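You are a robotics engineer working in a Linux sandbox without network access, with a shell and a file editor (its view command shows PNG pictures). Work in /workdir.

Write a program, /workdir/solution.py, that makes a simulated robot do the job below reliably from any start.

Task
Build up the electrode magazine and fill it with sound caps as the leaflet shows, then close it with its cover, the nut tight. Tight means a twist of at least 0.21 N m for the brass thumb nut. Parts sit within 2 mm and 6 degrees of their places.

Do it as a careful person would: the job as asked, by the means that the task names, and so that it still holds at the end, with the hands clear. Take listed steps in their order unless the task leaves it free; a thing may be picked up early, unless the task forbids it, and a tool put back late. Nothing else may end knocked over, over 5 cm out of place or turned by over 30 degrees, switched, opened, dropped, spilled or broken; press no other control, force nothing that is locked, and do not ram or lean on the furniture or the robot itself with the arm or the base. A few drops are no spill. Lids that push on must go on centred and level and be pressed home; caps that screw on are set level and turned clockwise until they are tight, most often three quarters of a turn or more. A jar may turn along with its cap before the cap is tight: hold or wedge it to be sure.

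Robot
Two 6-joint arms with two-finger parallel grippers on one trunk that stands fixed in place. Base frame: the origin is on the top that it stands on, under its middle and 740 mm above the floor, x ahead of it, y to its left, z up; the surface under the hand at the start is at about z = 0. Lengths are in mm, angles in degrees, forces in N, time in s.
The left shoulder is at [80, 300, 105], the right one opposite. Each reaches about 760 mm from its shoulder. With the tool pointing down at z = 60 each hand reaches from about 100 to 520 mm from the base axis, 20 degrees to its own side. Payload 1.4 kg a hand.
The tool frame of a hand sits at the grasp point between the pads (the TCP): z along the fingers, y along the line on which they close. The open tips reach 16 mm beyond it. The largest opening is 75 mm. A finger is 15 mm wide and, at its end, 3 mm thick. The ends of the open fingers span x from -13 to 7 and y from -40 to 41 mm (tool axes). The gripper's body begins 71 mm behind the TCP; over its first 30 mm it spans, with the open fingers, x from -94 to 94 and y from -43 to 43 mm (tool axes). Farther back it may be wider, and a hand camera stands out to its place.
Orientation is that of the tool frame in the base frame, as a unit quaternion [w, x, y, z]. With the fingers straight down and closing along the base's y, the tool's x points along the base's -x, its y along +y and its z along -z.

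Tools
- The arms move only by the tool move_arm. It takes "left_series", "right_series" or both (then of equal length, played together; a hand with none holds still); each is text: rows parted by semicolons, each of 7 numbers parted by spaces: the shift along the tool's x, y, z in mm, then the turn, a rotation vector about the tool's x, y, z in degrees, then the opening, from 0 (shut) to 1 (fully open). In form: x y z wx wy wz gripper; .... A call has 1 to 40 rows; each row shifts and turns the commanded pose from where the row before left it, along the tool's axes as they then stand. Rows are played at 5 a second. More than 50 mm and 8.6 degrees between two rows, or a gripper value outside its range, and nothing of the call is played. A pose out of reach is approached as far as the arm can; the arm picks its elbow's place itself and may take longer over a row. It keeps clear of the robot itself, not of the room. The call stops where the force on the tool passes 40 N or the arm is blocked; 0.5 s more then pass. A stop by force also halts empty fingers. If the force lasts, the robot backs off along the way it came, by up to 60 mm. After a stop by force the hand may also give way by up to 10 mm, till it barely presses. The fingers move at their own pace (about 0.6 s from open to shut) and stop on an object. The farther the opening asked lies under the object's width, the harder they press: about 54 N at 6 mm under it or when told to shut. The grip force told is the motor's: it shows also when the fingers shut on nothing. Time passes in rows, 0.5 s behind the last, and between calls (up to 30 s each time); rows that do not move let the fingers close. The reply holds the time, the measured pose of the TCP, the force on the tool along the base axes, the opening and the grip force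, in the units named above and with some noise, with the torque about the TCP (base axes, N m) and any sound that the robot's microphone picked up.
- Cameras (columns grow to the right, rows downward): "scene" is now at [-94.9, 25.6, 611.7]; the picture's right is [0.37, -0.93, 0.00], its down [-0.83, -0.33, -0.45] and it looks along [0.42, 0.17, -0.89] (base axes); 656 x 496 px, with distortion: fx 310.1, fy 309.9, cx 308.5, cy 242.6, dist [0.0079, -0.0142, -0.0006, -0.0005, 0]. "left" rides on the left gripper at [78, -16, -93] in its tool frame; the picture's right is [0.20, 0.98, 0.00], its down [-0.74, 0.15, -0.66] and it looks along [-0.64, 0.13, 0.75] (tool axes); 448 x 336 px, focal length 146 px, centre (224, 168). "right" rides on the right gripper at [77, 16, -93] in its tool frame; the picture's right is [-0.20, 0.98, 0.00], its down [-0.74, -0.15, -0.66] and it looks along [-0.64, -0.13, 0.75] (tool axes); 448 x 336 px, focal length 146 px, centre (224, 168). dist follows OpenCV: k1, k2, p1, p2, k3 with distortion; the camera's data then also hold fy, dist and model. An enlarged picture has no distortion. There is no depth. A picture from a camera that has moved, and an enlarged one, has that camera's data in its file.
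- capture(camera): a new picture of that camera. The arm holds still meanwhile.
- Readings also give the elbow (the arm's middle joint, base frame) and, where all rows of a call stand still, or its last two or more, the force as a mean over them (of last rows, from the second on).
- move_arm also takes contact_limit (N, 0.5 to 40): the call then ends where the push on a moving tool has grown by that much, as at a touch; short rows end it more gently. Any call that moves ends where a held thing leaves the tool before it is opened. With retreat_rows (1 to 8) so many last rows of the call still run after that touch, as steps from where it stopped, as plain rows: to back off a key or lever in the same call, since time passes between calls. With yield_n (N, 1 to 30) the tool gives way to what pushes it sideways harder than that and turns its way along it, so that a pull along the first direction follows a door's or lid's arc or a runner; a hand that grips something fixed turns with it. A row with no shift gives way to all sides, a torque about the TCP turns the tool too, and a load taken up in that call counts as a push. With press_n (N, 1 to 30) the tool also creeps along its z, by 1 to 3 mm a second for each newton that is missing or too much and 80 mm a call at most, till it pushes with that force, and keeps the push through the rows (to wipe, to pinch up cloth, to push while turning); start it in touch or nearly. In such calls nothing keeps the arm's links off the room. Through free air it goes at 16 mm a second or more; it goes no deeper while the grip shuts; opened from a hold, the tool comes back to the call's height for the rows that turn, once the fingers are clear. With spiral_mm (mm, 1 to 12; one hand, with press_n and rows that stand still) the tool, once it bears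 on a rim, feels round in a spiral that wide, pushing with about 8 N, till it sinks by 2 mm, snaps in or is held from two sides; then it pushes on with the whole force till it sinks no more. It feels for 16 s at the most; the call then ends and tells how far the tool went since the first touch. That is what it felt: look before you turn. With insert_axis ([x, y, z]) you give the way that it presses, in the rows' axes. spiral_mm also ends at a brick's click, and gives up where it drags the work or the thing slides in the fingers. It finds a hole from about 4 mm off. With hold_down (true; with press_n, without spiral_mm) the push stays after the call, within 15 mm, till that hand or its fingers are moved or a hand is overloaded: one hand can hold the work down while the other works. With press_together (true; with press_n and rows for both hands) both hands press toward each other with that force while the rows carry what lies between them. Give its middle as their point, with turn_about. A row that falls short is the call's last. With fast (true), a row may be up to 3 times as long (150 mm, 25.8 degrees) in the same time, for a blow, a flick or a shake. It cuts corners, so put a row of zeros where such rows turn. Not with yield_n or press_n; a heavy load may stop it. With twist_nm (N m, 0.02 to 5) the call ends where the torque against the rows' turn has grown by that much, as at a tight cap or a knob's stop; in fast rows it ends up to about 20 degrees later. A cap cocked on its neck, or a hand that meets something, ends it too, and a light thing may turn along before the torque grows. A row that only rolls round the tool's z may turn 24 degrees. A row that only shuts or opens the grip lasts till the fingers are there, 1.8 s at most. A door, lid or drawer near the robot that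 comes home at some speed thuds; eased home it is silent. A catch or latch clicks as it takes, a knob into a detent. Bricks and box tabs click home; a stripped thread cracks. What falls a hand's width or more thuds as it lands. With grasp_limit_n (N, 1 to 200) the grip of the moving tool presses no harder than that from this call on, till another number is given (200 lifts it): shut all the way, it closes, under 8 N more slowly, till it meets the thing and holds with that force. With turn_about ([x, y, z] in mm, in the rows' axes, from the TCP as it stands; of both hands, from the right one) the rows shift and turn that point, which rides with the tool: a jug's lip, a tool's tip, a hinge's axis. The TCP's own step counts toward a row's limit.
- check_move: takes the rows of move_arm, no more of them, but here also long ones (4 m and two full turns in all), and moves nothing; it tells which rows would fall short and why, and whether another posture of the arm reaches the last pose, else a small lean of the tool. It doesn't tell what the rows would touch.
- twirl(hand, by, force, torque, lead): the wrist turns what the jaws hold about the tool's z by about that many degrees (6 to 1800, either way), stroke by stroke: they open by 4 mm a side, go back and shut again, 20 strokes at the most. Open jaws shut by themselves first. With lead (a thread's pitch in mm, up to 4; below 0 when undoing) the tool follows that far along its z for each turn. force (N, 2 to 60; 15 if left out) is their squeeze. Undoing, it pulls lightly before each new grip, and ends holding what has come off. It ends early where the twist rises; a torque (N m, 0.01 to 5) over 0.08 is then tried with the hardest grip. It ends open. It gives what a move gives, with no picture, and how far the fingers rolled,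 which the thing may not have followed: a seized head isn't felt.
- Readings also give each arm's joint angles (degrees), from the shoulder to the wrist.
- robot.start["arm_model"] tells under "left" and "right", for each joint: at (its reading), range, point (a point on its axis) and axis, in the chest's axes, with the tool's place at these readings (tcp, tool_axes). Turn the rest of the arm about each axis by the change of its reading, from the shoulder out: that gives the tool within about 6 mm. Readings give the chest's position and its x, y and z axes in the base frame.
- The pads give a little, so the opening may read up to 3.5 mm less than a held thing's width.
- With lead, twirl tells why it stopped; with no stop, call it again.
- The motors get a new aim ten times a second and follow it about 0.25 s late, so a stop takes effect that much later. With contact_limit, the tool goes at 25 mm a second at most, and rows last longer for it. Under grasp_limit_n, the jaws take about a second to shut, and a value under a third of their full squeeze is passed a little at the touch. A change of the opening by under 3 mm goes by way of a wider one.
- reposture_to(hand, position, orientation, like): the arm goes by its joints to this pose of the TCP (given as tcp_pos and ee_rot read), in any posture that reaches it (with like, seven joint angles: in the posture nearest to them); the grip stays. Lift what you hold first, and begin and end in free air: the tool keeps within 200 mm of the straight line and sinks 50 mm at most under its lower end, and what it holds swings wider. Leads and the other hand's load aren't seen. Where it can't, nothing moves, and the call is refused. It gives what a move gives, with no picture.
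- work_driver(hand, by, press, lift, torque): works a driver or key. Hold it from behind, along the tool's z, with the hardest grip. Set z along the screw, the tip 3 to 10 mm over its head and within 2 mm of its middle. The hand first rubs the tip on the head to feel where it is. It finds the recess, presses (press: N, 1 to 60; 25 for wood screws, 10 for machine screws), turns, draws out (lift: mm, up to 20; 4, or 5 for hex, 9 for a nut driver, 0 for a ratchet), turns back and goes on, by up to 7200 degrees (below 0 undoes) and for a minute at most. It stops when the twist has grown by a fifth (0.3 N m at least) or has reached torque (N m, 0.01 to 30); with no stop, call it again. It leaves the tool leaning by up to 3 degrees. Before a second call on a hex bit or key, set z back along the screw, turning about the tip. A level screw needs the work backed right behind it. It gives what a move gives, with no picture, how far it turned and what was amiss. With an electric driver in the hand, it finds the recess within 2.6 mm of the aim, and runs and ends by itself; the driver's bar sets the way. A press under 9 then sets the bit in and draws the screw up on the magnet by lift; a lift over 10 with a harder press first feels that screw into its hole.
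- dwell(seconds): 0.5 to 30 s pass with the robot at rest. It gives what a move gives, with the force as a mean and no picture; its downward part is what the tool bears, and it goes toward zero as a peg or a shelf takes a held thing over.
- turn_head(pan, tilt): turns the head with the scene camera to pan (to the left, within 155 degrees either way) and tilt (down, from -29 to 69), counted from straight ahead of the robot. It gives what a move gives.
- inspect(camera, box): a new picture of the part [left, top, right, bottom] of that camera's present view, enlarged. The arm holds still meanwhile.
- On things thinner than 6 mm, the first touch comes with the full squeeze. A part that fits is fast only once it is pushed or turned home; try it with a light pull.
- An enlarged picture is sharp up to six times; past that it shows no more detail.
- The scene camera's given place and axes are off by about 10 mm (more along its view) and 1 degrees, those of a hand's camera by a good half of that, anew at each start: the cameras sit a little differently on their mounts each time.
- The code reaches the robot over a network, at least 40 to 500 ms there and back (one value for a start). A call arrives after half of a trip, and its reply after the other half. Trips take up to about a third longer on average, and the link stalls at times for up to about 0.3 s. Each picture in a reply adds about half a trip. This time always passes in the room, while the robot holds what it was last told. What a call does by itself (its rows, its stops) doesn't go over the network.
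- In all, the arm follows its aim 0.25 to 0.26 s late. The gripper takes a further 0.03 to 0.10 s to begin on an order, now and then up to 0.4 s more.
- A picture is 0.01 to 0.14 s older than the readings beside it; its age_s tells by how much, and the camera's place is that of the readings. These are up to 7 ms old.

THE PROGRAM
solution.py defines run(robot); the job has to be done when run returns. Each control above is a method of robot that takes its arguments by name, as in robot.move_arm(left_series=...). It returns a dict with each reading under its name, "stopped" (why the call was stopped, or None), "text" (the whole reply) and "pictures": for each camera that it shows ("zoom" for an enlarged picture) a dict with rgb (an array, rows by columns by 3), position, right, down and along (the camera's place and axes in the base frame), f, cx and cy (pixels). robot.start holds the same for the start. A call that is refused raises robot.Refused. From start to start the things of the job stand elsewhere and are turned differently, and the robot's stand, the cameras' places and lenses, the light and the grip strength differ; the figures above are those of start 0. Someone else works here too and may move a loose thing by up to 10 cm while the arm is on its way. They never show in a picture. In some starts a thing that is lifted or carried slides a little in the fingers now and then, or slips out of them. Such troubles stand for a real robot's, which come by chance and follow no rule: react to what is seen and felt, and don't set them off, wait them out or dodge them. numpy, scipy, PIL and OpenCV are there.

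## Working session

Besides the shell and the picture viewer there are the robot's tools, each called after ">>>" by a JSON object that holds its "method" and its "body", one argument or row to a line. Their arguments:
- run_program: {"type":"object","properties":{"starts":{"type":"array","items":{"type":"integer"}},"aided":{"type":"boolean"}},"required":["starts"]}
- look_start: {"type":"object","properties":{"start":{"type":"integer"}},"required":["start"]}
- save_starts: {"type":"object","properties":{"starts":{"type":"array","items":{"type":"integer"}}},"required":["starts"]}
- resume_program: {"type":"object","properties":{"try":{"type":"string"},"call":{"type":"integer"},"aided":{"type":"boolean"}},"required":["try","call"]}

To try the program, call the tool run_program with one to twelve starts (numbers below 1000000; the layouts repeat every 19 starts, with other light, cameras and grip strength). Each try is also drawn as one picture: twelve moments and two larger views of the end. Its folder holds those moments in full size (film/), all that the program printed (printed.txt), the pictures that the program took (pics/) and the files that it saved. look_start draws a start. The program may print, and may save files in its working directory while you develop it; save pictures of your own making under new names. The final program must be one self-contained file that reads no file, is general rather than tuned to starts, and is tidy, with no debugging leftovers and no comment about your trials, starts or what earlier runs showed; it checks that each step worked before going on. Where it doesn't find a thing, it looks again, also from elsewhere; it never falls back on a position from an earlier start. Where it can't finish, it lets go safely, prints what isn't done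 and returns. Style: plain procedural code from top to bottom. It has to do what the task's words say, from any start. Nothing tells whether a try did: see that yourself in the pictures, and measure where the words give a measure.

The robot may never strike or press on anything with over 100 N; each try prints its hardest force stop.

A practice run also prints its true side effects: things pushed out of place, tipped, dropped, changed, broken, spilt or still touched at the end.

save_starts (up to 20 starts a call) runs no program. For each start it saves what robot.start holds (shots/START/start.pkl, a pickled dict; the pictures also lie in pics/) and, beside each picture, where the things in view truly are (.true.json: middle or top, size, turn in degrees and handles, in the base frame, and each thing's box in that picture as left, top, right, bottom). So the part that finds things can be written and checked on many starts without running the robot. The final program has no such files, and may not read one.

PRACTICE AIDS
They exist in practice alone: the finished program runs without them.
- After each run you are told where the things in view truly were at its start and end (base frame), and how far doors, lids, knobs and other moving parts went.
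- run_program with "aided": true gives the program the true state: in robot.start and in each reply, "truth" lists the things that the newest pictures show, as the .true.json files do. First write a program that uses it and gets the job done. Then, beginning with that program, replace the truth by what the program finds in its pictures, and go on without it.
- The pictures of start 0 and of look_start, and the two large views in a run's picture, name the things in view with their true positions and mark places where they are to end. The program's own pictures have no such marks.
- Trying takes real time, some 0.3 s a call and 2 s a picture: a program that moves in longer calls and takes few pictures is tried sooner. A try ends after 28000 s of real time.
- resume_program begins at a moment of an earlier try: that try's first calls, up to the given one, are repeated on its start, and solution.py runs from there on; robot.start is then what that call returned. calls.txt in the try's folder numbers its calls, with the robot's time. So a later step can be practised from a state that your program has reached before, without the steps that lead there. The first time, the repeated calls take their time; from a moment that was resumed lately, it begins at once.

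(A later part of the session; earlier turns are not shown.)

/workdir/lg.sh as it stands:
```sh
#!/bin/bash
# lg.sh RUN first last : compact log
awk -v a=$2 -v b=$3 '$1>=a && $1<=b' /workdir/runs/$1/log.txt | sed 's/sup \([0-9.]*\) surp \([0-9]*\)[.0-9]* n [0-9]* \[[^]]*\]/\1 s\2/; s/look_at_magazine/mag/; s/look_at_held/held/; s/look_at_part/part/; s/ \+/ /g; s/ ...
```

```bash
cd /workdir && cat src/p8_plan.py src/pz_run.py
```

```text
# ---------------------------------------------------------------------------------------------
# Planning. A hold is the pose of a part in the tool's frame.
# ---------------------------------------------------------------------------------------------

WIDTH = {"copper": 16, "silver": 16, "red": 19, "nut": 32, "cover": 32, "carrier": 36}
GRIP_HEIGHT = {"copper": 7, "silver": 7, "red": 11.5, "nut": 7.5, "cover": 6, "carrier": 12}
ENTRY = {"copper": 9, "silver": 9, "red": 9, "nut": 11, "cover": 27, "carrier": 52}
PAD = np.array([0.0, 0.0, 11.0])
GRASP_GAP, RELEASE_GAP, HOVER = 13, 8, 45
TILTS = (0, -10, -20, -30, 8, 16, 24, 31, 37, 42, 46, 50)
FAR_TILTS = [(tilt, roll) for tilt in range(44, 69, 2) for roll in range(-48, 49, 6)]


def lifted(hand, poses, rise):
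    """Tool poses raised straight up, or, far out, swung up about the shoulder."""
    out = poses[..., :3, 3] - SHOULDER[hand]
    reach = length(out[..., :2])
    pivot = shift(*SHOULDER[hand]) @ turn(2, heading(out)) @ shift(*LINKS[1])
    swung = pivot @ turn(1, -rise / reach) @ np.linalg.inv(pivot) @ poses
    return np.where(np.asarray(reach > 490)[..., None, None], swung, shift(z=rise) @ poses)


def pose_costs(job, hand, poses, opening, rises):
    """How awkward each tool pose and the way up from it are; infinite if they can't be done."""
    balls = hand_balls(hand, opening)
    costs, good = np.full(len(poses), np.inf), np.arange(len(poses))
    room, gap, own = np.full((3, len(poses)), np.inf)
    for rise in rises[::-1]:
        tools = lifted(hand, poses[good], rise)
        q = rough_joints(job, hand, tools)
        room[good] = np.minimum(room[good], joint_room(q) / DEG)
        reached = room[good] > 0.5
        good, q, centres = good[reached], q[reached], place(tools[reached], balls[:, :3])
        above = ground_gap(job, centres, balls[:, 3] + 2 * (balls[:, 3] > 10))
        own[good] = np.minimum(own[good], own_gap(hand, q, balls))
        gap[good] = np.min([gap[good], clearance(job, centres, balls[:, 3] + 3 * (balls[:, 3] > 10), 1.5), 3 * above,
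                            clearance(job, link_balls(hand, q)[:, 5:], 48)], 0)
        good = good[(gap[good] > 0.5) & (own[good] > -12)]
    costs[good] = 20 / (room[good] + 4) + 16 / (gap[good] + 0.5) + np.maximum(30 - own[good], 0) / 4
    return costs


def squared_hold(hold, kind):
    """A hold as the shut fingers make it: centred between the pads and in line with them."""
    upright = turn(1, np.arctan2(hold[0, 2], hold[2, 2]))
    if kind == "carrier":
        upright = upright @ turn(2, heading((np.linalg.inv(upright) @ hold)[:3, 0]))
    return shift(*place(hold, [12 * UP])[0] * [1, 0, 1]) @ upright @ shift(z=-12)


def tools_at(tools, point, centre, opening, lowest):
    """Turned tools moved so that a point of each is over a centre and its lowest fingertip has a height."""
    tips = np.vstack([finger_points(FINGER_HULLS[0][:4], opening, side) for side in (-1, 1)])
    tools[:, :2, 3] = centre[:2] - tools[:, :2, :3] @ point
    tools[:, 2, 3] = lowest - place(tools, tips)[..., 2].min(1)
    return tools


def grasp_poses(job, hand, thing):
    """Tool poses in which a part might be gripped with nothing else between the fingers, with a cost of each."""
    kind, pose, opening = thing.kind, thing.pose, WIDTH[thing.kind] + GRASP_GAP
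    if is_lying(pose):
        yaws, tilts, rises = heading(pose[:3, 2]) + np.array([0, np.pi]), np.arange(-35, 51, 5), (0, 2.5)
        centre = place(pose, [{"red": 16, "nut": 12}.get(kind, 9.5) * UP])[0]
        lowest = centre[2] - 5
    else:
        yaws, tilts, rises = heading(pose[:3, 3] - SHOULDER[hand]) + DEG * np.arange(0, 360, 10), TILTS, (0, 5)
        centre = pose[:3, 3]
        lowest = centre[2] + (GRIP_HEIGHT[kind] if pose[2, 2] > 0 else -14)
    yaw, tilt, rise = (grid.ravel() for grid in np.meshgrid(yaws, DEG * np.array(tilts), rises))
    tools = tools_at(tool_turn(yaw, tilt), PAD, centre, opening, lowest + rise)
    between = place(tools, np.linspace((1, -opening / 2, 16), (1, opening / 2, 16), 9))
    costs = (tilt / (25 * DEG)) ** 2 * (not is_lying(pose)) + 8 * (rise > 0)
    return tools, np.where(clearance(job, between, 4) > 0, costs, np.inf)


def seat_options(job, hand, kind, hold, seat, slack=0):
    """Poses of a part on its seat that the hand can bring about, with their costs."""
    if abs(np.arctan2(hold[0, 2], -hold[2, 2])) > ((2 if kind == "nut" else 32) + slack) * DEG:
        return seat[None], np.array([np.inf])
    goals = seat @ turn(2, DEG * np.arange(0, 1 if kind == "carrier" else 360, 15))
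    tools = goals @ np.linalg.inv(hold)
    costs = pose_costs(job, hand, tools, WIDTH[kind] + RELEASE_GAP, (4, 15, ENTRY[kind] + 18))
    return goals, costs + np.nan_to_num(rough_joints(job, hand, tools)[:, 5]) ** 2


def nearer_hand(job):
    return min(SIDE, key=lambda hand: length(job.fixed["housing"][:3, 3] - SHOULDER[hand]))


def free_spots(job, thing):
    """Places on the plain top where a part may be set down, with a cost of each."""
    gaps = np.min([distance_to(~job.plain), *job.room.values()], 0) - STEPS[thing.kind][0][0]
    points, gaps = MAP_POINTS[::12, ::12].reshape(-1, 3), gaps[::12, ::12].ravel()
    reach = length((points - SHOULDER[nearer_hand(job)])[:, :2])
    costs = (100 / np.clip(gaps, 1, 70) + np.maximum(np.abs(reach - 310) - 80, 0) / 12
             + length(points - job.fixed["housing"][:3, 3]) / 300)
    usable = (gaps > 12) & (points[:, 0] > 90) & (length(points - thing.pose[:3, 3] * [1, 1, 0]) > 60 * (not is_lying(thing.pose)))
    return points[usable], costs[usable]


def relay_options(job, hand, thing, hold, spots):
    """Poses in which a held part can be set down, with their costs: on its foot, or a lying cap just turned."""
    points, spot_costs = spots
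    spot_costs = spot_costs + np.maximum(length((points - SHOULDER[hand])[:, :2]) - 560, 0) / 10
    best = np.argsort(spot_costs)[:120:6]
    leans = [0] if thing.kind == "carrier" else [0, -8, 8, -15, 15, -21, 21] + [-90, 90, -98, 98] * int(lean(thing.pose) > 1)
    index, yaw, tip = (grid.ravel() for grid in np.meshgrid(best, DEG * np.arange(0, 360, 20), DEG * np.array(leans)))
    goals = turn(2, yaw) @ turn(1, tip)
    goals[:, :3, 3] = points[index] + np.outer(STEPS[thing.kind][0][0] * np.abs(np.sin(tip)), UP)
    outward = np.sin(tip) * np.cos(yaw - heading(points[index] - SHOULDER[nearer_hand(job)]))
    costs = spot_costs[index] + np.where(is_lying(goals), 45 + 10 * outward, (tip / (7 * DEG)) ** 2)
    possible = np.pi - lean(goals @ np.linalg.inv(hold)) < 53 * DEG
    goals, costs = goals[possible], costs[possible]
    return goals, costs + pose_costs(job, hand, goals @ np.linalg.inv(hold), WIDTH[thing.kind] + RELEASE_GAP, (0, HOVER))


def failure_costs(job, tools):
    """What it costs to try tool poses that are like ones that have failed."""
    return sum(40 * np.exp(-(length(step_between(failed, tools) / POSE_UNITS) / width) ** 2)
               for failed, width in job.failed_grasps)


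def plan_grasp(job, thing, seat):
    """The hand, tool pose and opening with which to take a part: for its seat if possible, else for a relay."""
    map_room(job, thing)
    spots, grasps, plans = free_spots(job, thing), [], []
    for hand in SIDE:
        tools, costs = grasp_poses(job, hand, thing)
        costs += pose_costs(job, hand, tools, WIDTH[thing.kind] + GRASP_GAP, (0, 15, HOVER)) + failure_costs(job, tools)
        grasps += [(costs[index], hand, tools[index]) for index in np.flatnonzero(costs < np.inf)]
    tried = set()
    for cost, hand, tool in sorted(grasps, key=lambda grasp: grasp[0]):
        hold = squared_hold(np.linalg.inv(tool) @ thing.pose, thing.kind)
        alike = (hand, *np.round(hold[:3, :3], 2).ravel())
        if alike in tried or (plans and cost > min(plan[0] for plan in plans)):
            continue
        tried.add(alike)
        onward = seat_options(job, hand, thing.kind, hold, seat)[1].min()
        if onward == np.inf and len(spots[0]) and (not plans or cost + 14 < min(plan[0] for plan in plans)):
            onward = 12 + relay_options(job, hand, thing, hold, spots)[1].min(initial=np.inf)
        if onward < np.inf:
            plans.append((cost + onward + 1.5 * (hand != nearer_hand(job)), hand, tool, WIDTH[thing.kind] + GRASP_GAP))
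    return min(plans, key=lambda plan: plan[0])[1:] if plans else None


def plan_drag(job, thing):
    """The hand, tool pose and opening with which to drag a part that is too far to lift.

    The hand is rolled to keep its camera off the top. It pinches a cap, or hooks its shut tips into a bore.
    """
    hand = min(SIDE, key=lambda hand: length(thing.pose[:3, 3] - SHOULDER[hand]))
    out = thing.pose[:3, 3] - SHOULDER[hand]
    if length(out[:2]) < 600 or is_lying(thing.pose):
        return None
    tilt, roll = DEG * np.array(FAR_TILTS).T
    tools = tool_turn(heading(out), tilt, roll)
    if thing.kind in RING_KINDS:
        opening = WIDTH[thing.kind] + 17
        tools = tools_at(tools, np.array([5, 0, 13]), thing.pose[:3, 3], opening, thing.pose[2, 3] + 4.5)
    else:
        opening, corners = 0, place(tools, [finger_points(FINGER_HULLS[0][1], 0, side) for side in (-1, 1)])
        bore = thing.pose[:3, 3] + place(turn(2, heading(out)), [(1, 0, STEPS[thing.kind][-1][1] - 2)])
        tools[:, :3, 3] = bore - corners.mean(1) + np.outer(np.abs(np.diff(corners[..., 2])) / 2, UP)
    costs = pose_costs(job, hand, tools, opening, (0, HOVER)) + np.abs(roll) / (4 * DEG) + failure_costs(job, tools)
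    return (hand, tools[np.argmin(costs)], opening) if costs.min() < np.inf else None


def held_balls(job, hand):
    arm = job.arms[hand]
    if arm.part is None:
        return np.zeros((0, 4))
    radius = STEPS[arm.part.kind][0][0]
    rim = np.vstack([circle(share * (radius - 6), 6 * UP, 16)[:, :3] for share in (0.5, 1)])
    return np.column_stack([place(hold_of(job, hand), rim), np.full(len(rim), 7)])


def hold_of(job, hand):
    return camera_mount(job, hand) @ job.arms[hand].seen


def path_gap(job, hand, path):
    """The least gap to things along a path of joint readings, counted larger near its ends."""
    arm = job.arms[hand]
    q = np.vstack([np.linspace(a, b, 30) for a, b in zip([arm.q] + path, path)])
    tools = true_tool(hand, job.errors, q, np.array([0, 9, 5.5, 0.7, 0, 0]), 0)
    balls = np.vstack([hand_balls(hand, max(arm.opening, arm.grip * FULL_OPENING)), held_balls(job, hand)])
    centres = place(tools, balls[:, :3])
    gaps = np.min([clearance(job, centres, balls[:, 3]), ground_gap(job, centres, balls[:, 3]),
                   clearance(job, link_balls(hand, q)[:, 5:], 48)], 0)
    from_ends = np.minimum(*(length(tools[:, :3, 3] - tools[end, :3, 3]) for end in (0, -1)))
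    return (gaps + np.maximum(16 - from_ends / 2, 0)).min()


def raised_joints(hand, q, rise):
    reach = length((forward(hand, q)[:3, 3] - SHOULDER[hand])[:2])
    return q - rise / max(reach, 250) * np.eye(6)[1]


def folded_joints(q):
    return FOLDED + q * [1, 0, 0, 0, 0, 0]


def travel(job, hand, goal, opening=None, onward=()):
    """Go to joint readings by the simplest way that keeps clear of things, if the way onward is open too."""
    q = job.arms[hand].q
    paths = [[goal]] + [[raised_joints(hand, q, rise), raised_joints(hand, goal, rise), goal] for rise in (45, 90)]
    paths += [[raised_joints(hand, q, 60), folded_joints(q), folded_joints(goal), raised_joints(hand, goal, 60), goal]]
    if job.arms[hand].parked:
        paths = [paths[-1][1:]]
    gaps = np.array([min(path_gap(job, hand, path), 18) - 0.1 * index for index, path in enumerate(paths)])
    for index in np.argsort(-gaps):
        if gaps[index] > min(gaps.max() - 1, 6) and is_allowed(job, hand, paths[index] + list(onward), opening):
            job.arms[hand].parked = False
            return follow(job, hand, paths[index], opening, rest=2)
    return False


def park(job, hand):
    arm, goal = job.arms[hand], PARKED * [SIDE[hand], 1, 1, 1, 1, 1]
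    for _ in range(2):
        arm.parked = arm.parked or follow(job, hand, [raised_joints(hand, arm.q, 60), folded_joints(arm.q),
                                                      folded_joints(goal), goal])
    return arm.parked


# ---------------------------------------------------------------------------------------------
# The job, step by step
# ---------------------------------------------------------------------------------------------

ORDER = {"carrier": "cap carrier", "red": "red end stop", "copper": "copper cap", "silver": "silver cap",
         "cover": "clear cover", "nut": "thumb nut"}
MOST_STEPS, MOST_SETBACKS = 140, 14
SEAT_HEIGHT = {"carrier": DISH_FLOOR, "cover": DISH_FLOOR + 25, "nut": NUT_SEAT}


def seat_pose(job, kind, ring=None):
    if kind in SEAT_HEIGHT:
        return job.fixed["housing"] @ shift(z=SEAT_HEIGHT[kind])
    return job.fixed["carrier"] @ shift(*RING_CENTRES[ring, :2])


def free_rings(job, kind):
    taken = [thing.ring for thing in job.seated]
    return [ring for ring, wants in enumerate(RING_KINDS) if wants == kind and ring not in taken] or [None]


def plan_for(job, thing):
    """How to move a part on: whether by dragging, and the hand, its pose and its opening. None if there is no way."""
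    grasp = plan_grasp(job, thing, seat_pose(job, thing.kind, free_rings(job, thing.kind)[0]))
    plan = grasp or plan_drag(job, thing)
    return plan and (grasp is None, *plan)


def count_as_seated(job, kind, ring):
    job.seated.append(SimpleNamespace(kind=kind, ring=ring, pose=seat_pose(job, kind, ring)))
    if kind == "carrier":
        job.fixed["carrier"] = job.seated[-1].pose
        forget(job, "carrier", spread=np.diag((POSE_UNITS * [0.5, 0.5, 0.2, 0.1, 0.1, 0.8]) ** 2))
    return True


def seat_part(job, hand):
    """Put the held part in a seat, or, where the hand can't reach one, down for another grasp."""
    kind = job.arms[hand].part.kind
    hold, options = squared_hold(hold_of(job, hand), kind), []
    for ring in free_rings(job, kind):
        seat = seat_pose(job, kind, ring)
        goals, costs = seat_options(job, hand, kind, hold, seat, 5)
        costs += failure_costs(job, goals @ np.linalg.inv(hold))
        options.append((costs.min(), ring, np.linalg.inv(seat) @ goals[np.argmin(costs)]))
    cost, ring, turned = min(options, key=lambda option: option[0])
    if cost == np.inf:
        return set_down(job, hand)
    if kind == "nut":
        yaws = stroke_yaws(job, hand)
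        if len(yaws) < 5 or not start_thread(job, hand, yaws):
            return False
        job.tight = run_down(job, hand, yaws) or (nut_height(job, hand) is not None and run_down(job, hand, yaws))
    elif not put_in(job, hand, lambda: seat_pose(job, kind, ring) @ turned):
        job.failed_grasps.append((seat_pose(job, kind, ring) @ turned @ np.linalg.inv(hold), 20))
        return False
    let_go(job, hand, 18 if kind == "nut" else RELEASE_GAP)
    seat = seat_pose(job, kind, ring)
    if job.tight or is_seen_seated(job, hand, kind, seat) or look_from_elsewhere(job, hand, kind, seat):
        return count_as_seated(job, kind, ring)
    job.unseen.append((kind, ring))
    return False


def next_plan(job, kind):
    """The part of a kind to take next, with its plan: one just set down, else a sure one near the magazine."""
    def rank(thing):
        return (length((thing.pose - job.fixed["housing"])[:3, 3]) - 3000 * min(thing.support, 0.55)
                + 2000 * (thing.misses - (thing.relays > 0)))

    for thing in sorted((thing for thing in job.loose if thing.kind == kind and thing.relays < 5), key=rank):
        plan = plan_for(job, thing)
        if plan:
            return thing, plan
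    return None, None


def fetch(job, kind):
    """Move one part of a kind a step on. Returns False where the work top has to be surveyed anew."""
    thing, plan = next_plan(job, kind)
    if plan is None or thing.misses:
        search_with_hands(job, kind)
        thing, plan = next_plan(job, kind)
    drag, hand, *grasp = plan or (False, nearer_hand(job))
    if not park(job, OTHER[hand]):
        return False
    if not job.arms[hand].known:
        return calibrate(job, hand)
    if plan is None or thing.misses:
        for ring in free_rings(job, kind):
            if (kind, ring) in job.unseen and look_from_elsewhere(job, hand, kind, seat_pose(job, kind, ring)):
                return count_as_seated(job, kind, ring)
    if plan is None:
        return False
    map_room(job, thing)
    outcome = approach(job, hand, thing, *grasp)
    if outcome != "there":
        return outcome == "moved" or (thing.support < 0.45 and thing.misses == 1)
    if drag:
        return draw_nearer(job, hand, thing)
    return grip(job, hand, thing) and seat_part(job, hand)


def clear_hands(job):
    """Set down what a hand still holds, and take both arms out of the way."""
    for hand, arm in job.arms.items():
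        if arm.part is not None and is_holding(job, hand):
            set_down(job, hand)
        if arm.part is not None and not is_holding(job, hand):
            arm.part = None
        park(job, hand)


def run(robot):
    job, surveyed, setbacks = new_job(robot), False, 0
    for _ in range(MOST_STEPS):
        kind = next((kind for kind in ORDER if wanted(job, kind)), None)
        if kind is None or setbacks > MOST_SETBACKS:
            break
        if not surveyed:
            clear_hands(job)
        surveyed = (surveyed or survey(job)) and fetch(job, kind)
        setbacks += not surveyed
    clear_hands(job)
    for kind in ORDER:
        if wanted(job, kind):
            print(f"Not done: {wanted(job, kind)} x {ORDER[kind]} not in place.")
    if not job.tight:
        print("Not done: the nut is not tight.")
```

```bash
cd /workdir && cat src/p9_handle.py src/pa_nut.py
```

```text
# ---------------------------------------------------------------------------------------------
# Looking with a hand's camera, picking up, setting down and putting in
# ---------------------------------------------------------------------------------------------

def body_points(kind, pose):
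    """Points round a part, each step of it in its own array."""
    bottoms = [0] + [top for _, top in STEPS[kind]]
    return [place(pose, np.vstack([circle(radius, height * UP, 20)[:, :3] for height in (bottom, top)]))
            for (radius, top), bottom in zip(STEPS[kind], bottoms)]


def look(job, hand, points, margin=8):
    view = snap(job, hand, points, margin)
    hide_gripper(job, view)
    return view


def look_at_magazine(job, hand, tries=3000):
    """Measure where the hand is against the housing, or against the carrier once that is in."""
    arm = job.arms[hand]
    name = "carrier" if "carrier" in job.fixed else "housing"
    extent = circle(72, 8 * UP, 16)[:, :3] if name == "carrier" else np.vstack([PLATE_CORNERS, SPINDLE_TOP * UP])
    view = look(job, hand, place(job.fixed[name], extent), 8 if arm.known else 40)
    to_camera = np.linalg.inv(camera_pose(view, job.errors))
    in_front = [(thing.kind, to_camera @ thing.pose) for thing in job.seated if thing.kind in RING_KINDS]
    for kind, pose in in_front:
        hide(view, place(pose, np.vstack([circle(STEPS[kind][0][0], z * UP, 12)[:, :3] for z in (9, 21)])), 2)
    if arm.part is not None:
        for points in body_points(arm.part.kind, arm.seen)[arm.part.kind == "cover":]:
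            hide(view, points)
    return find(job, view, name, None, 0.4, tries=tries)


def viewpoints(job, hand, centre, distances):
    """Joint readings from which a hand's camera sees a point, with a cost of each; the first distance is best."""
    yaw, tilt, roll, distance = (grid.ravel() for grid in np.meshgrid(
        heading(centre - SHOULDER[hand]) + DEG * np.arange(-60, 61, 20), DEG * np.arange(-21, 46, 11),
        DEG * np.array([-50, 0, 50]), distances))
    tools = tool_turn(yaw, tilt, roll)
    sight = tools[:, :3, :3] @ [-0.24, 0, 0.97]
    tools[:, :3, 3] = centre - tools[:, :3, :3] @ MOUNT[hand][:3, 3] - distance[:, None] * sight
    map_room(job)
    balls, q = hand_balls(hand, FULL_OPENING), rough_joints(job, hand, tools)
    centres = place(tools, balls[:, :3])
    usable = ((joint_room(q) > 6 * DEG) & (clearance(job, centres, balls[:, 3]) > 45)
              & (own_gap(hand, q, balls) > 30))
    return q[usable], (np.abs(q[:, 4:]).sum(1) + np.abs(distance - distances[0]) / 100)[usable]


def calibrate(job, hand):
    """Learn an arm's errors from its fingers and from views of the magazine out of unlike postures."""
    arm = job.arms[hand]
    q, costs = viewpoints(job, hand, job.fixed["housing"][:3, 3] + 25 * UP, (260, 210, 330))
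    unlike, found, fingers = np.full(len(q), 9.0), 0, False
    for _ in range(min(12, len(q))):
        goal = q[np.argmax(unlike - 0.1 * costs)]
        unlike = np.minimum(unlike, length((q - goal) * [2, 2, 2, 1, 1, 0.6]))
        if travel(job, hand, goal, FULL_OPENING):
            fingers = fingers or find_fingers(job, hand)
            found += look_at_magazine(job, hand, 3000 if arm.known else 15000) is not None
            arm.known = found >= 2
        if found == 6:
            break
    return arm.known


def search_with_hands(job, kind):
    """Look over the work top with the hand cameras until a part of a kind turns up that can be taken."""
    for hand in (nearer_hand(job), OTHER[nearer_hand(job)]):
        if not (park(job, OTHER[hand]) and (job.arms[hand].known or calibrate(job, hand))):
            continue
        behind_arm = SHOULDER[hand] * [1, 1, 0] + [90, 90 * SIDE[hand], 0]
        for centre in (behind_arm, *TILE_CENTRES[hand]):
            if job.searchable[patch([centre], TILE / 2)].sum() < 2500:
                continue
            q, costs = viewpoints(job, hand, centre, (360, 200, 240, 300, 430))
            if not any(travel(job, hand, goal, FULL_OPENING) for goal in q[np.argsort(costs)[:9:4]]):
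                continue
            tiles = [(centre, look(job, hand, circle(TILE * 0.83, centre, 4)[:, :3], 0))]
            things = find_small_parts(job, tiles) if kind in PROFILES else find_discs(job, top_picture(job, tiles), hand)
            for thing in things:
                same = [other for other in job.loose if length(middle(other) - middle(thing)) < 15]
                burnt = any(other.kind == "burnt" and other.support > 0.4 for other in same)
                if thing.kind == kind and thing.support > 0.4 and not thing.misses and not burnt:
                    job.loose = [other for other in job.loose if not any(other is one for one in same)] + [thing]
                    if plan_for(job, thing):
                        return


def look_at_part(job, hand, thing, doubt):
    """Measure a loose part anew. With a large doubt, whether it stands or lies is asked anew too."""
    view = look(job, hand, np.vstack(body_points(thing.kind, thing.pose) + [middle(thing) + 3 * doubt * np.array(
        [[1, 1, 0], [1, -1, 0], [-1, 1, 0], [-1, -1, 0]])]))
    least = 0.25 if thing.kind == "silver" else 0.35
    if thing.kind in PROFILES and doubt > 2:
        fit = find_resting(job, view, thing.kind, thing.eye, middle(thing), least, doubt, thing.pose)
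    else:
        spread = on_the_top(thing.pose, doubt, 1.5 if thing.kind == "carrier" else 0.01)
        if is_lying(thing.pose):
            centre = shift(*middle(thing)) @ turn(2, heading(thing.pose[:3, 2]))
            spread = spread_about(thing.pose, centre, [doubt, doubt, 0.7, 0.01, 4, 4])
        fit = find(job, view, thing.kind, [(thing.pose, spread)], least)
    if fit:
        thing.pose = fit.found
    else:
        unsettle(job, hand)
    return fit


def look_at_held(job, hand, doubt=1.0):
    """Measure how the held part sits before the hand's camera. Its distance is a mean of all looks since it slid."""
    arm, hold = job.arms[hand], hold_of(job, hand)
    kind = arm.part.kind
    view = look(job, hand, np.vstack(body_points(kind, tool_pose(job, hand) @ hold)), 6)
    spread = spread_about(hold, shift(*PAD), np.array([1.3, 0.5, 1.3, 0.7, 2.5, 0.7]) * doubt)
    fits = search(view, lambda eye: outline_of(kind, eye), [(arm.seen, spread, 0)])
    if not fits or fits[0].support < 0.3:
        return None
    before, arm.seen = arm.seen[:3, 3], fits[0].pose.copy()
    scale = length(before) / length(arm.seen[:3, 3])
    arm.looks = arm.looks + 1 if length(scale * arm.seen[:3, 3] - before) < 0.8 else 1
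    arm.seen[:3, 3] *= scale + (1 - scale) / arm.looks
    return fits[0]


def is_holding(job, hand):
    arm = job.arms[hand]
    return -4.5 < arm.opening - WIDTH[arm.part.kind] < 5


def move_tool(job, hand, pose, rises, opening=None, stride=15.0):
    """Move through a tool pose raised by each of some heights."""
    path = [exact_joints(job, hand, lifted(hand, pose, rise)) for rise in rises]
    return joint_room(np.array(path)).min() > -2 * DEG and follow(job, hand, path, opening, stride, 2, True)


def back_off(job, hand):
    """Take the hand straight up, or up by the shoulder where its joints don't allow that."""
    return (move_tool(job, hand, tool_pose(job, hand), (12, 25, HOVER))
            or follow(job, hand, [raised_joints(hand, job.arms[hand].q, HOVER)], stride=15.0))


def approach(job, hand, thing, grasp, opening):
    """Bring the hand to a planned tool pose at a part. Tells 'there', 'moved' (plan anew) or 'lost'."""
    planned = thing.pose

    def tool():
        twist = heading(thing.pose[:3, 2]) - heading(planned[:3, 2]) if is_lying(planned) else 0.0
        return shift(*place(thing.pose, [10 * UP])[0]) @ turn(2, twist) @ shift(*-place(planned, [10 * UP])[0]) @ grasp

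    def miss():
        return (place(tool_pose(job, hand), [PAD]) - place(tool(), [PAD]))[0]

    resync(job, hand)
    if not travel(job, hand, rough_joints(job, hand, lifted(hand, grasp, HOVER)), opening and opening + 8,
                  [rough_joints(job, hand, grasp)]):
        job.failed_grasps.append((grasp, 20))
        return "moved"
    seen = look_at_part(job, hand, thing, 6) or (note(job, job.robot.dwell(seconds=1)) and look_at_part(job, hand, thing, 9))
    if seen and (np.abs(planned - thing.pose)[:3, 2].max() > 0.3 or length((planned - thing.pose)[:3, 3]) > 12):
        return "moved"
    for rises in ((30, 16), (6,)):
        if seen and move_tool(job, hand, tool(), rises, opening):
            seen = look_at_part(job, hand, thing, 2) or look_at_part(job, hand, thing, 4)
    for attempt in range(2 if seen and miss()[2] < 25 else 0):
        if attempt and miss()[2] < 3:
            follow(job, hand, [raised_joints(hand, job.arms[hand].q, 7 - miss()[2])], stride=10.0)
        target = place(tool(), [PAD])[0]
        aim(job, hand, PAD, target, 1.5, 2)
        lower(job, hand, PAD, target[2])
        if not look_at_part(job, hand, thing, 2) or np.all(np.abs(miss()) < 2.5):
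            break
    if seen and length(miss()[:2]) < 4.5 and miss()[2] < 4:
        return "there"
    job.failed_grasps.append((grasp, 20))
    back_off(job, hand)
    if seen:
        return "moved"
    job.empty_spots.append((planned[:3, 3], thing.kind))
    thing.misses += 1
    return "lost"


def draw_nearer(job, hand, thing):
    """Pull a hooked or pinched part a little way toward the shoulder, where there is most room for it."""
    radius, start, pinched = STEPS[thing.kind][0][0], tool_pose(job, hand), thing.kind in RING_KINDS
    headings = heading(SHOULDER[hand] - thing.pose[:3, 3]) + DEG * np.array([0, -20, 20, -40, 40])
    pulls = place(turn(2, headings), np.outer(np.linspace(0, 90 if pinched else 55, 6), [1, 0, 0]))
    pull = pulls[np.argmax(np.minimum(clearance(job, thing.pose[:3, 3] + pulls[:, 1:], radius), 25 if pinched else 10))]
    path = [raised_joints(hand, exact_joints(job, hand, shift(*step) @ start), -9 if pinched else -12) for step in pull]
    follow(job, hand, path[:1], stride=6.0, rest=2)
    follow(job, hand, [], 0.0, rest=2)
    pulled = follow(job, hand, path[1:], stride=6.0, rest=2)
    follow(job, hand, [], pinched * FULL_OPENING / 2, rest=2)
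    follow(job, hand, [raised_joints(hand, job.arms[hand].q, rise) for rise in (20, HOVER)], FULL_OPENING / 2, 15.0, 2)
    thing.pose, thing.relays = shift(*pull[-1]) @ thing.pose, thing.relays + 1
    return pulled and look_at_part(job, hand, thing, 9)


def grip(job, hand, thing):
    """Shut the fingers on a part, lift it and see that it came along."""
    arm = job.arms[hand]
    arm.part, arm.taken_at, arm.looks = thing, tool_pose(job, hand), 1
    arm.seen = np.linalg.inv(camera_mount(job, hand)) @ squared_hold(np.linalg.inv(arm.taken_at) @ thing.pose, thing.kind)
    follow(job, hand, [], 0.0, rest=2)
    if not is_holding(job, hand):
        job.failed_grasps.append((arm.taken_at, 15))
        let_go(job, hand, GRASP_GAP)
        return False
    job.loose = [other for other in job.loose if other is not thing]
    return move_tool(job, hand, arm.taken_at, (12, HOVER)) and is_holding(job, hand) and look_at_held(job, hand, 1.5)


def let_go(job, hand, gap=RELEASE_GAP):
    arm = job.arms[hand]
    follow(job, hand, [], WIDTH[arm.part.kind] + gap, rest=2)
    arm.part = None
    return back_off(job, hand)


def set_down(job, hand):
    """Set the held part on a free place from where it is easier to take, or else back where it was."""
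    arm = job.arms[hand]
    thing, hold = arm.part, hold_of(job, hand)
    goals, costs = relay_options(job, hand, thing, hold, free_spots(job, thing))
    for goal in [goals[index] for index in np.argsort(costs)[:18:3] if costs[index] < np.inf] + [None]:
        tool = arm.taken_at if goal is None else goal @ np.linalg.inv(hold)
        if not is_holding(job, hand):
            break
        if not travel(job, hand, rough_joints(job, hand, lifted(hand, tool, HOVER)), onward=[rough_joints(job, hand, tool)]):
            continue
        if goal is not None:
            look_at_held(job, hand)
            tool = shift(*(goal - tool @ hold_of(job, hand))[:3, 3]) @ tool
        if move_tool(job, hand, tool, (20, 8, 2)) and (lower(job, hand, PAD, place(tool, [PAD])[0, 2] - 1.5) < 8 or goal is None):
            if goal is not None:
                thing.pose = goal if is_lying(goal) else shift(*goal[:2, 3]) @ turn(2, heading(goal[:3, 0]))
            thing.relays, thing.misses, thing.eye = thing.relays + 1, 0, middle(thing) + 500 * UP
            job.loose.append(thing)
            return let_go(job, hand)
        back_off(job, hand)
    return False


def held_offset(job, hand, seat):
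    """Where the foot of the held part is, in the frame of a seat."""
    return (np.linalg.inv(seat) @ tool_pose(job, hand) @ hold_of(job, hand))[:3, 3]


def line_up(job, hand, goal_of, tolerance):
    """Bring the held part over the mouth of its seat, so that the shoulder alone can lower it in."""
    arm = job.arms[hand]
    entry = ENTRY[arm.part.kind]

    def tool(rise):
        return goal_of() @ shift(z=rise) @ np.linalg.inv(hold_of(job, hand))

    for _ in range(4):
        if not travel(job, hand, rough_joints(job, hand, tool(entry + 20)), onward=[rough_joints(job, hand, tool(2))]):
            return False
        if not (look_at_magazine(job, hand) and (look_at_held(job, hand) or look_at_held(job, hand, 3))):
            unsettle(job, hand)
            continue
        mouth = exact_joints(job, hand, tool(entry - 2))
        if joint_room(mouth) < -2 * DEG or not follow(job, hand, [raised_joints(hand, mouth, rise) for rise in (16, 8)],
                                                      stride=15, rest=2, learn=True):
            return False
        for _ in range(3):
            seen = look_at_magazine(job, hand)
            miss = aim(job, hand, hold_of(job, hand)[:3, 3], place(goal_of(), [(entry - 2) * UP])[0], tolerance)
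            if miss < 1.6 * tolerance:
                break
        planned = hold_of(job, hand)
        if seen and miss < 3 * tolerance and look_at_held(job, hand) and length((hold_of(job, hand) - planned)[:3, 3]) < 0.8:
            return True
    return False


def put_in(job, hand, goal_of):
    """Lower the held part into its seat, still holding it. It is in if it gets down far enough."""
    kind = job.arms[hand].part.kind
    small = kind in RING_KINDS
    for _ in range(4):
        if not line_up(job, hand, goal_of, 0.7 if small else 1.0):
            return False
        lower(job, hand, hold_of(job, hand)[:3, 3], goal_of()[2, 3] + ENTRY[kind] - 8)
        look_at_magazine(job, hand)
        if not small and held_offset(job, hand, goal_of())[2] < ENTRY[kind] - 4:
            move_tool(job, hand, goal_of() @ np.linalg.inv(hold_of(job, hand)), np.linspace(ENTRY[kind] - 10, 0, 4), stride=9)
            lower(job, hand, hold_of(job, hand)[:3, 3], goal_of()[2, 3])
            look_at_magazine(job, hand)
            look_at_held(job, hand)
        if not is_holding(job, hand):
            return False
        height = held_offset(job, hand, goal_of())[2]
        if height < (6.3 if small else 3.0):
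            return True
        move_tool(job, hand, tool_pose(job, hand), np.linspace(5, ENTRY[kind] + 15 - height, 3))
    return False


def is_seen_seated(job, hand, kind, seat):
    """Whether the hand's camera shows a part of a kind in a seat."""
    def outline(eye):
        rows = outline_of(kind, eye)
        return rows[rows[:, 2] > 9] if kind in RING_KINDS else rows

    view = look(job, hand, np.vstack(body_points(kind, seat)), 10)
    spread = spread_about(seat, seat, [0.6, 0.6, 0.6, 1, 1, 0.8] if kind in RING_KINDS else [0.6, 0.6, 0.6, 0.2, 0.2, 0.8])
    return find(job, view, kind, [(seat, spread)], 0.5 if kind == "red" else 0.33, outline=outline, tries=500)


def look_from_elsewhere(job, hand, kind, seat):
    """Whether a part of a kind shows in a seat from any of three other viewpoints."""
    q, costs = viewpoints(job, hand, seat[:3, 3], (200, 170, 260))
    for goal in q[np.argsort(costs)[:24:8]]:
        if travel(job, hand, goal, FULL_OPENING) and look_at_magazine(job, hand) and is_seen_seated(job, hand, kind, seat):
            return True
    return False


# ---------------------------------------------------------------------------------------------
# Screwing on the nut
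# ---------------------------------------------------------------------------------------------

NUT_HOLD = shift(z=16 + GRIP_HEIGHT["nut"]) @ turn(1, np.pi)
NUT_SEAT = DISH_FLOOR + 41
TIGHT, FREE_TWIST = 0.21, 0.12  # N m; the second is what the wrist's own friction shows
RUNNING_GRIP, FULL_GRIP = 35, 200  # N


def nut_pose(job, yaw, height):
    return job.fixed["housing"] @ shift(z=height) @ turn(2, yaw)


def stroke_yaws(job, hand):
    """The longest run of headings through which the hand can turn the nut clockwise."""
    yaws = -DEG * np.arange(0, 720, 10)
    tools = nut_pose(job, yaws, NUT_SEAT) @ np.linalg.inv(NUT_HOLD)
    possible = np.isfinite(pose_costs(job, hand, tools, WIDTH["nut"] + 16, (2, 15)))
    return yaws[largest_part(possible & (np.abs(rough_joints(job, hand, tools)[:, 5]) < 105 * DEG))]


def turn_hand(job, hand, yaws, height, hold, stride=5.0):
    path = [exact_joints(job, hand, nut_pose(job, yaw, height) @ np.linalg.inv(hold)) for yaw in yaws]
    return follow(job, hand, path, stride=stride, rest=2)


def turn_nut(job, hand, yaws, height, twists):
    """Turn the held nut through a stroke, bit by bit. Returns False where the twist outgrows the earlier ones."""
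    for index in range(1, len(yaws), 2):
        if not turn_hand(job, hand, yaws[index:index + 2], height, hold_of(job, hand)):
            return False
        twists.append(job.arms[hand].twist)
        if twists[-1] > np.median(twists) + 0.2:
            return False
    return True


def nut_height(job, hand):
    """Height of the held nut's foot above the work top, or None if it isn't seen on the spindle."""
    if look_at_magazine(job, hand) and look_at_held(job, hand):
        offset = held_offset(job, hand, job.fixed["housing"])
        if length(offset[:2]) < 3:
            return offset[2]
    return None


def start_thread(job, hand, yaws):
    """Set the nut on the spindle and turn it, lightly pressed, until it holds against a pull."""
    for _ in range(5):
        if not line_up(job, hand, lambda: nut_pose(job, yaws[0], NUT_SEAT), 0.5):
            return False
        lower(job, hand, hold_of(job, hand)[:3, 3], SPINDLE_TOP - 5)
        height = nut_height(job, hand)
        if height and height < SPINDLE_TOP - 0.5:
            turn_nut(job, hand, yaws, height - 6, [1.5 * FREE_TWIST] * 3)
        yaw = heading((np.linalg.inv(job.fixed["housing"]) @ tool_pose(job, hand) @ hold_of(job, hand))[:3, 0])
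        turn_hand(job, hand, [yaw], SPINDLE_TOP + 5, hold_of(job, hand))
        height = nut_height(job, hand)
        if height and height < SPINDLE_TOP - 2:
            return turn_hand(job, hand, [yaw], height, hold_of(job, hand))
    return False


def regrip_nut(job, hand, yaws, height, force):
    """Open the fingers, turn them back to the start of a stroke and shut them on the nut again."""
    arm = job.arms[hand]
    done = [heading((np.linalg.inv(nut_pose(job, yaw, 0)) @ tool_pose(job, hand) @ NUT_HOLD)[:3, 0]) for yaw in yaws]
    follow(job, hand, [], WIDTH["nut"] + 18, rest=2)
    part, arm.part = arm.part, None
    resync(job, hand)
    turn_hand(job, hand, yaws[np.argmin(np.abs(done))::-1], height + 1, NUT_HOLD, 15.0)
    look_at_magazine(job, hand)
    aim(job, hand, NUT_HOLD[:3, 3], nut_pose(job, 0, height)[:3, 3], 1.5, 2)
    lower(job, hand, NUT_HOLD[:3, 3], height + 0.5)
    follow(job, hand, [], 0.0, rest=4, grasp_limit_n=force)
    arm.part = part
    arm.seen = np.linalg.inv(tool_pose(job, hand) @ camera_mount(job, hand)) @ nut_pose(job, yaws[0], height)
    return is_holding(job, hand)


def twist_felt(job, hand):
    """The twist that the hand puts on what it holds, as a mean of some readings."""
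    twists = []
    for _ in range(2):
        note(job, job.robot.dwell(seconds=0.5))
        twists.append(job.arms[hand].twist)
    return np.mean(twists)


def tighten(job, hand, yaws, height, free):
    """Turn the nut on in small steps. Returns the most twist beyond that of the free nut."""
    most = 0.0
    for angle in np.arange(2, 25, 2):
        turn_hand(job, hand, [yaws[0] - angle * DEG], height - 1, hold_of(job, hand))
        most = max(most, twist_felt(job, hand) - free)
        if most > 1.8 * TIGHT or (angle > 10 and most < 0.1):
            break
    return most


def run_down(job, hand, yaws):
    """Run the started nut down stroke by stroke. Returns whether it ends on the cover and tight."""
    height, twists, rounds = nut_height(job, hand) or SPINDLE_TOP - 5, [FREE_TWIST] * 3, 0
    for _ in range(400 // len(yaws)):
        if not regrip_nut(job, hand, yaws, height, RUNNING_GRIP):
            continue
        if turn_nut(job, hand, yaws, height - 1, twists):
            height = nut_height(job, hand) or height
        elif regrip_nut(job, hand, yaws, height, FULL_GRIP):
            twist = tighten(job, hand, yaws, height, np.median(twists))
            height = nut_height(job, hand) or height
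            rounds += twist > 0.1
            if twist > 1.8 * TIGHT or rounds == 3:
                return twist > 1.2 * TIGHT and height < NUT_SEAT + 2
    return False
```

```bash
cd /workdir && ./lg.sh 033_start24 100 140 220 | head -60; echo ......; ./lg.sh 033_start62 100 205 220 | head -60
```

```text
 102 136.4 mag -> 0.83 s0 rel [ 2.1 -0.1 94.9] lean 0.49 open 35.00 true [314, -240, 107] tilt 1
 103 136.4 held -> 0.71 s0 rel [ 2.1 -0.4 94.9] lean 0.50 open 35.00 true [314, -239, 107] tilt 1
 105 139.0 mag -> 0.88 s1 rel [-0.5 -0.7 80.1] lean 1.64 open 35.00 true [316, -239, 92] tilt 2
 105 139.0 aim -> 0.53
 106 139.0 held -> 0.71 s0 rel [-0.5 -0.7 80.1] lean 1.66 open 35.00 true [316, -239, 92] tilt 2
 106 139.0 line_up -> True
 108 142.8 lower -> -1.68
 109 142.8 mag -> 0.83 s0 rel [ 1.2 -0.2 66.2] lean 1.60 open 35.00 true [315, -240, 78] tilt 2
 110 145.8 move_tool -> True [42. 28. 14. 0.] miss [0.8 0.9 2.5]
 112 148.4 lower -> 0.73
 113 148.4 mag -> 0.66 s3 rel [ 0.5 -0.2 24.7] lean 0.18 open 35.00 true [315, -240, 37] tilt 0
 114 148.4 held -> 0.68 s0 rel [ 0.5 -0.2 24.7] lean 0.17 open 35.00 true [315, -240, 37] tilt 0
 114 148.4 put_in -> True
 114 148.4 let_go right
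 116 152.8 move_tool -> True [12 25 45] miss [-0.8 -0.5 -0.9]
 116 152.8 let_go -> True
 117 152.8 is_seen_seated -> 0.71 s1 carrier true [315, -240, 37] tilt 0
 117 152.8 seat_part -> True
 117 152.8 search_with_hands copper
 120 156.4 plan_grasp -> copper [ 122.3 -347.4 10.9] lean 0.00 right tilt 20.00 q [-70.6 -11.6 145.8 63.6 -5. 18.5]
 120 156.4 search_with_hands -> ('copper', array([ 122.3, -347.4, 10.9]), 'lean', 0, np.float64(0.61))
 120 156.4 plan_grasp -> copper [ 122.3 -347.4 10.9] lean 0.00 right tilt 20.00 q [-70.6 -11.6 145.8 63.6 -5. 18.5]
 120 156.4 approach right
 122 158.6 CHECK_MOVE ["right hand would fall short: row 16, 17, 18, 19, 20 (row 16: the arm would meet the robot's body; short by 4.0 mm and 3.0 degrees; no clear posture reaches the last pose from here)"] [None, None]
 123 158.6 CHECK_MOVE ["right hand would fall short: row 20, 32, 33, 34, 35, 36, 37, 38, 39, 40 (row 20: the arm would meet the robot's body; short by 9.0 mm and 7.0 degrees; no clear posture reaches the last pose from h
 124 158.6 CHECK_MOVE ["right hand would fall short: row 24, 26, 28, 29, 30, 32, 33, 34, 35, 36 (row 24: the arm would meet the robot's body; short by 7.0 mm and 1.0 degrees; no clear posture reaches the last pose from h
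 124 158.6 travel -> False
 124 158.6 approach -> moved
 124 158.6 plan_grasp -> copper [ 122.3 -347.4 10.9] lean 0.00 right tilt 30.00 q [-93.1 -5.7 147. 64.3 -11.3 24.1]
 124 158.6 approach right
 126 160.2 CHECK_MOVE ["right hand would fall short: row 13, 14, 15, 16, 17, 18, 19, 20, 21 (row 13: the arm would meet the robot's body; short by 3.0 mm and 3.0 degrees; no clear posture reaches the last pose from here)
 126 160.2 travel -> False
 126 160.2 approach -> moved
 126 160.2 plan_grasp -> copper [ 122.3 -347.4 10.9] lean 0.00 right tilt 30.00 q [-60.2 2.8 139.7 66. -3.3 8.9]
 126 160.2 approach right
 128 161.4 CHECK_MOVE ["right hand would fall short: row 15, 16, 17, 18, 19, 20 (row 15: the arm would meet the robot's body; short by 5.0 mm and 3.0 degrees; no clear posture reaches the last pose from here)"] [None, No
 129 161.4 CHECK_MOVE ["right hand would fall short: row 20, 32, 33, 34, 35, 36, 37, 38, 39, 40 (row 20: the arm would meet the robot's body; short by 11.0 mm and 7.0 degrees; no clear posture reaches the last pose from 
 130 161.4 CHECK_MOVE ["right hand would fall short: row 26, 27, 28, 29, 30, 32, 33, 34, 35, 36 (row 26: the arm would meet the robot's body; short by 4.0 mm and 3.0 degrees; no clear posture reaches the last pose from h
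 130 161.4 travel -> False
 130 161.4 approach -> moved
 130 161.4 plan_grasp -> copper [ 122.3 -347.4 10.9] lean 0.00 right tilt 20.00 q [-82.5 -15.6 148.4 63.7 -7.5 26.2]
 130 161.4 approach right
 132 163.1 CHECK_MOVE ["right hand would fall short: row 16, 17, 18, 19, 20 (row 16: the arm would meet the robot's body; short by 4.0 mm and 5.0 degrees; no clear posture reaches the last pose from here)"] [None, None]
 132 163.1 travel -> False
 132 163.1 approach -> moved
 132 163.1 plan_grasp -> copper [ 122.3 -347.4 10.9] lean 0.00 right tilt 30.00 q [-60.2 2.8 139.7 66. -3.3 8.9]
 132 163.1 approach right
 134 164.3 CHECK_MOVE ["right hand would fall short: row 15, 16, 17, 18, 19, 20 (row 15: the arm would meet the robot's body; short by 5.0 mm and 3.0 degrees; no clear posture reaches the last pose from here)"] [None, No
 135 164.3 CHECK_MOVE ["right hand would fall short: row 20, 32, 33, 34, 35, 36, 37, 38, 39, 40 (row 20: the arm would meet the robot's body; short by 11.0 mm and 7.0 degrees; no clear posture reaches the last pose from 
 136 164.3 CHECK_MOVE ["right hand would fall short: row 26, 27, 28, 29, 30, 32, 33, 34, 35, 36 (row 26: the arm would meet the robot's body; short by 4.0 mm and 3.0 degrees; no clear posture reaches the last pose from h
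 136 164.3 travel -> False
 136 164.3 approach -> moved
 136 164.3 plan_grasp -> copper [ 122.3 -347.4 10.9] lean 0.00 right tilt 30.00 q [-93.1 -5.7 147. 64.3 -11.3 24.1]
 136 164.3 approach right
 138 165.9 CHECK_MOVE ["right hand would fall short: row 13, 14, 15, 16, 17, 18, 19, 20, 21 (row 13: the arm would meet the robot's body; short by 3.0 mm and 4.0 degrees; no clear posture reaches the last pose from here)
 138 165.9 travel -> False
 138 165.9 approach -> moved
 138 165.9 plan_grasp -> copper [ 122.3 -347.4 10.9] lean 0.00 right tilt 30.00 q [-73. 0.4 141.9 65.3 -6.7 15.2]
 138 165.9 approach right
 140 167.2 CHECK_MOVE ["right hand would fall short: row 14, 15, 16, 17, 18, 19, 20 (row 14: the arm would meet the robot's body; short by 5.0 mm and 4.0 degrees; no clear posture reaches the last pose from here)"] [None
......
 100 147.9 held -> 0.80 s0 rel [ 146.8 -216.3 45.7] lean 0.19 open 35.10 true [169, -25, 58] tilt 0
 100 147.9 grip -> True
 100 147.9 seat_part right
 100 147.9 put_in right
 100 147.9 line_up right
 103 152.0 mag -> 0.90 s0 rel [ 0.3 -0.7 95.6] lean 0.22 open 34.80 true [315, -239, 107] tilt 0
 104 152.0 held -> 0.81 s20 rel [ 0.4 -0.6 95.5] lean 0.15 open 34.80 true [315, -239, 107] tilt 0
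 106 154.8 mag -> 0.89 s0 rel [-1.5 0.1 80.2] lean 1.64 open 34.80 true [317, -240, 92] tilt 1
 106 154.8 aim -> 0.92
 107 154.8 held -> 0.81 s0 rel [-1.4 0.2 80.2] lean 1.64 open 34.80 true [317, -240, 92] tilt 1
 107 154.8 line_up -> True
 108 157.8 lower -> 0.90
 109 157.8 mag -> 0.91 s0 rel [-0.1 0.7 68.6] lean 1.11 open 34.80 true [316, -241, 81] tilt 1
 110 161.1 move_tool -> True [42. 28. 14. 0.] miss [ 0.2 -0.1 1.9]
 111 162.5 lower -> 0.81
 112 162.5 mag -> 0.69 s0 rel [ 0.1 0.3 24.7] lean 0.24 open 34.80 true [315, -240, 37] tilt 0
 113 162.5 held -> 0.83 s0 rel [ 0. 0.3 24.7] lean 0.14 open 34.80 true [315, -240, 37] tilt 0
 113 162.5 put_in -> True
 113 162.5 let_go right
 115 167.7 move_tool -> True [12 25 45] miss [-1.7 -0.8 -2. ]
 115 167.7 let_go -> True
 116 167.7 is_seen_seated -> 0.86 s2 carrier true [315, -240, 37] tilt 0
 116 167.7 seat_part -> True
 116 167.7 search_with_hands copper
 145 218.4 calibrate left
 149 228.8 find_fingers -> True
 150 228.8 mag -> 0.70 s0
 153 233.3 mag -> 0.56 s1
 156 237.0 mag -> 0.71 s2
 159 243.4 mag -> 0.74 s1
 162 247.8 mag -> 0.72 s3
 165 251.3 mag -> 0.74 s1
 165 251.3 calibrate -> True zero [-0. 1.2 -0.2 -1.7 -0.6 -0. ] base [-7.7 4.3 3.5 0.2 -1. 0.1] mount [ 0.2 -0.5 3.3 0.4 -0.1 -0.1]
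 177 268.0 search_with_hands ->
 178 277.4 survey
 202 294.2 survey -> True housing [ 318.1 -235.8 -0. ] cover [289 222 8] 1.00; copper [ 262 -466 15] 0.85; copper [ 333 -546 15] 0.85; copper [ 488 -369 11] 0.83; copper [ 185 -205 11] 0.83; copper [ 506 -125 11] 0.82; n
 202 294.2 search_with_hands copper
```

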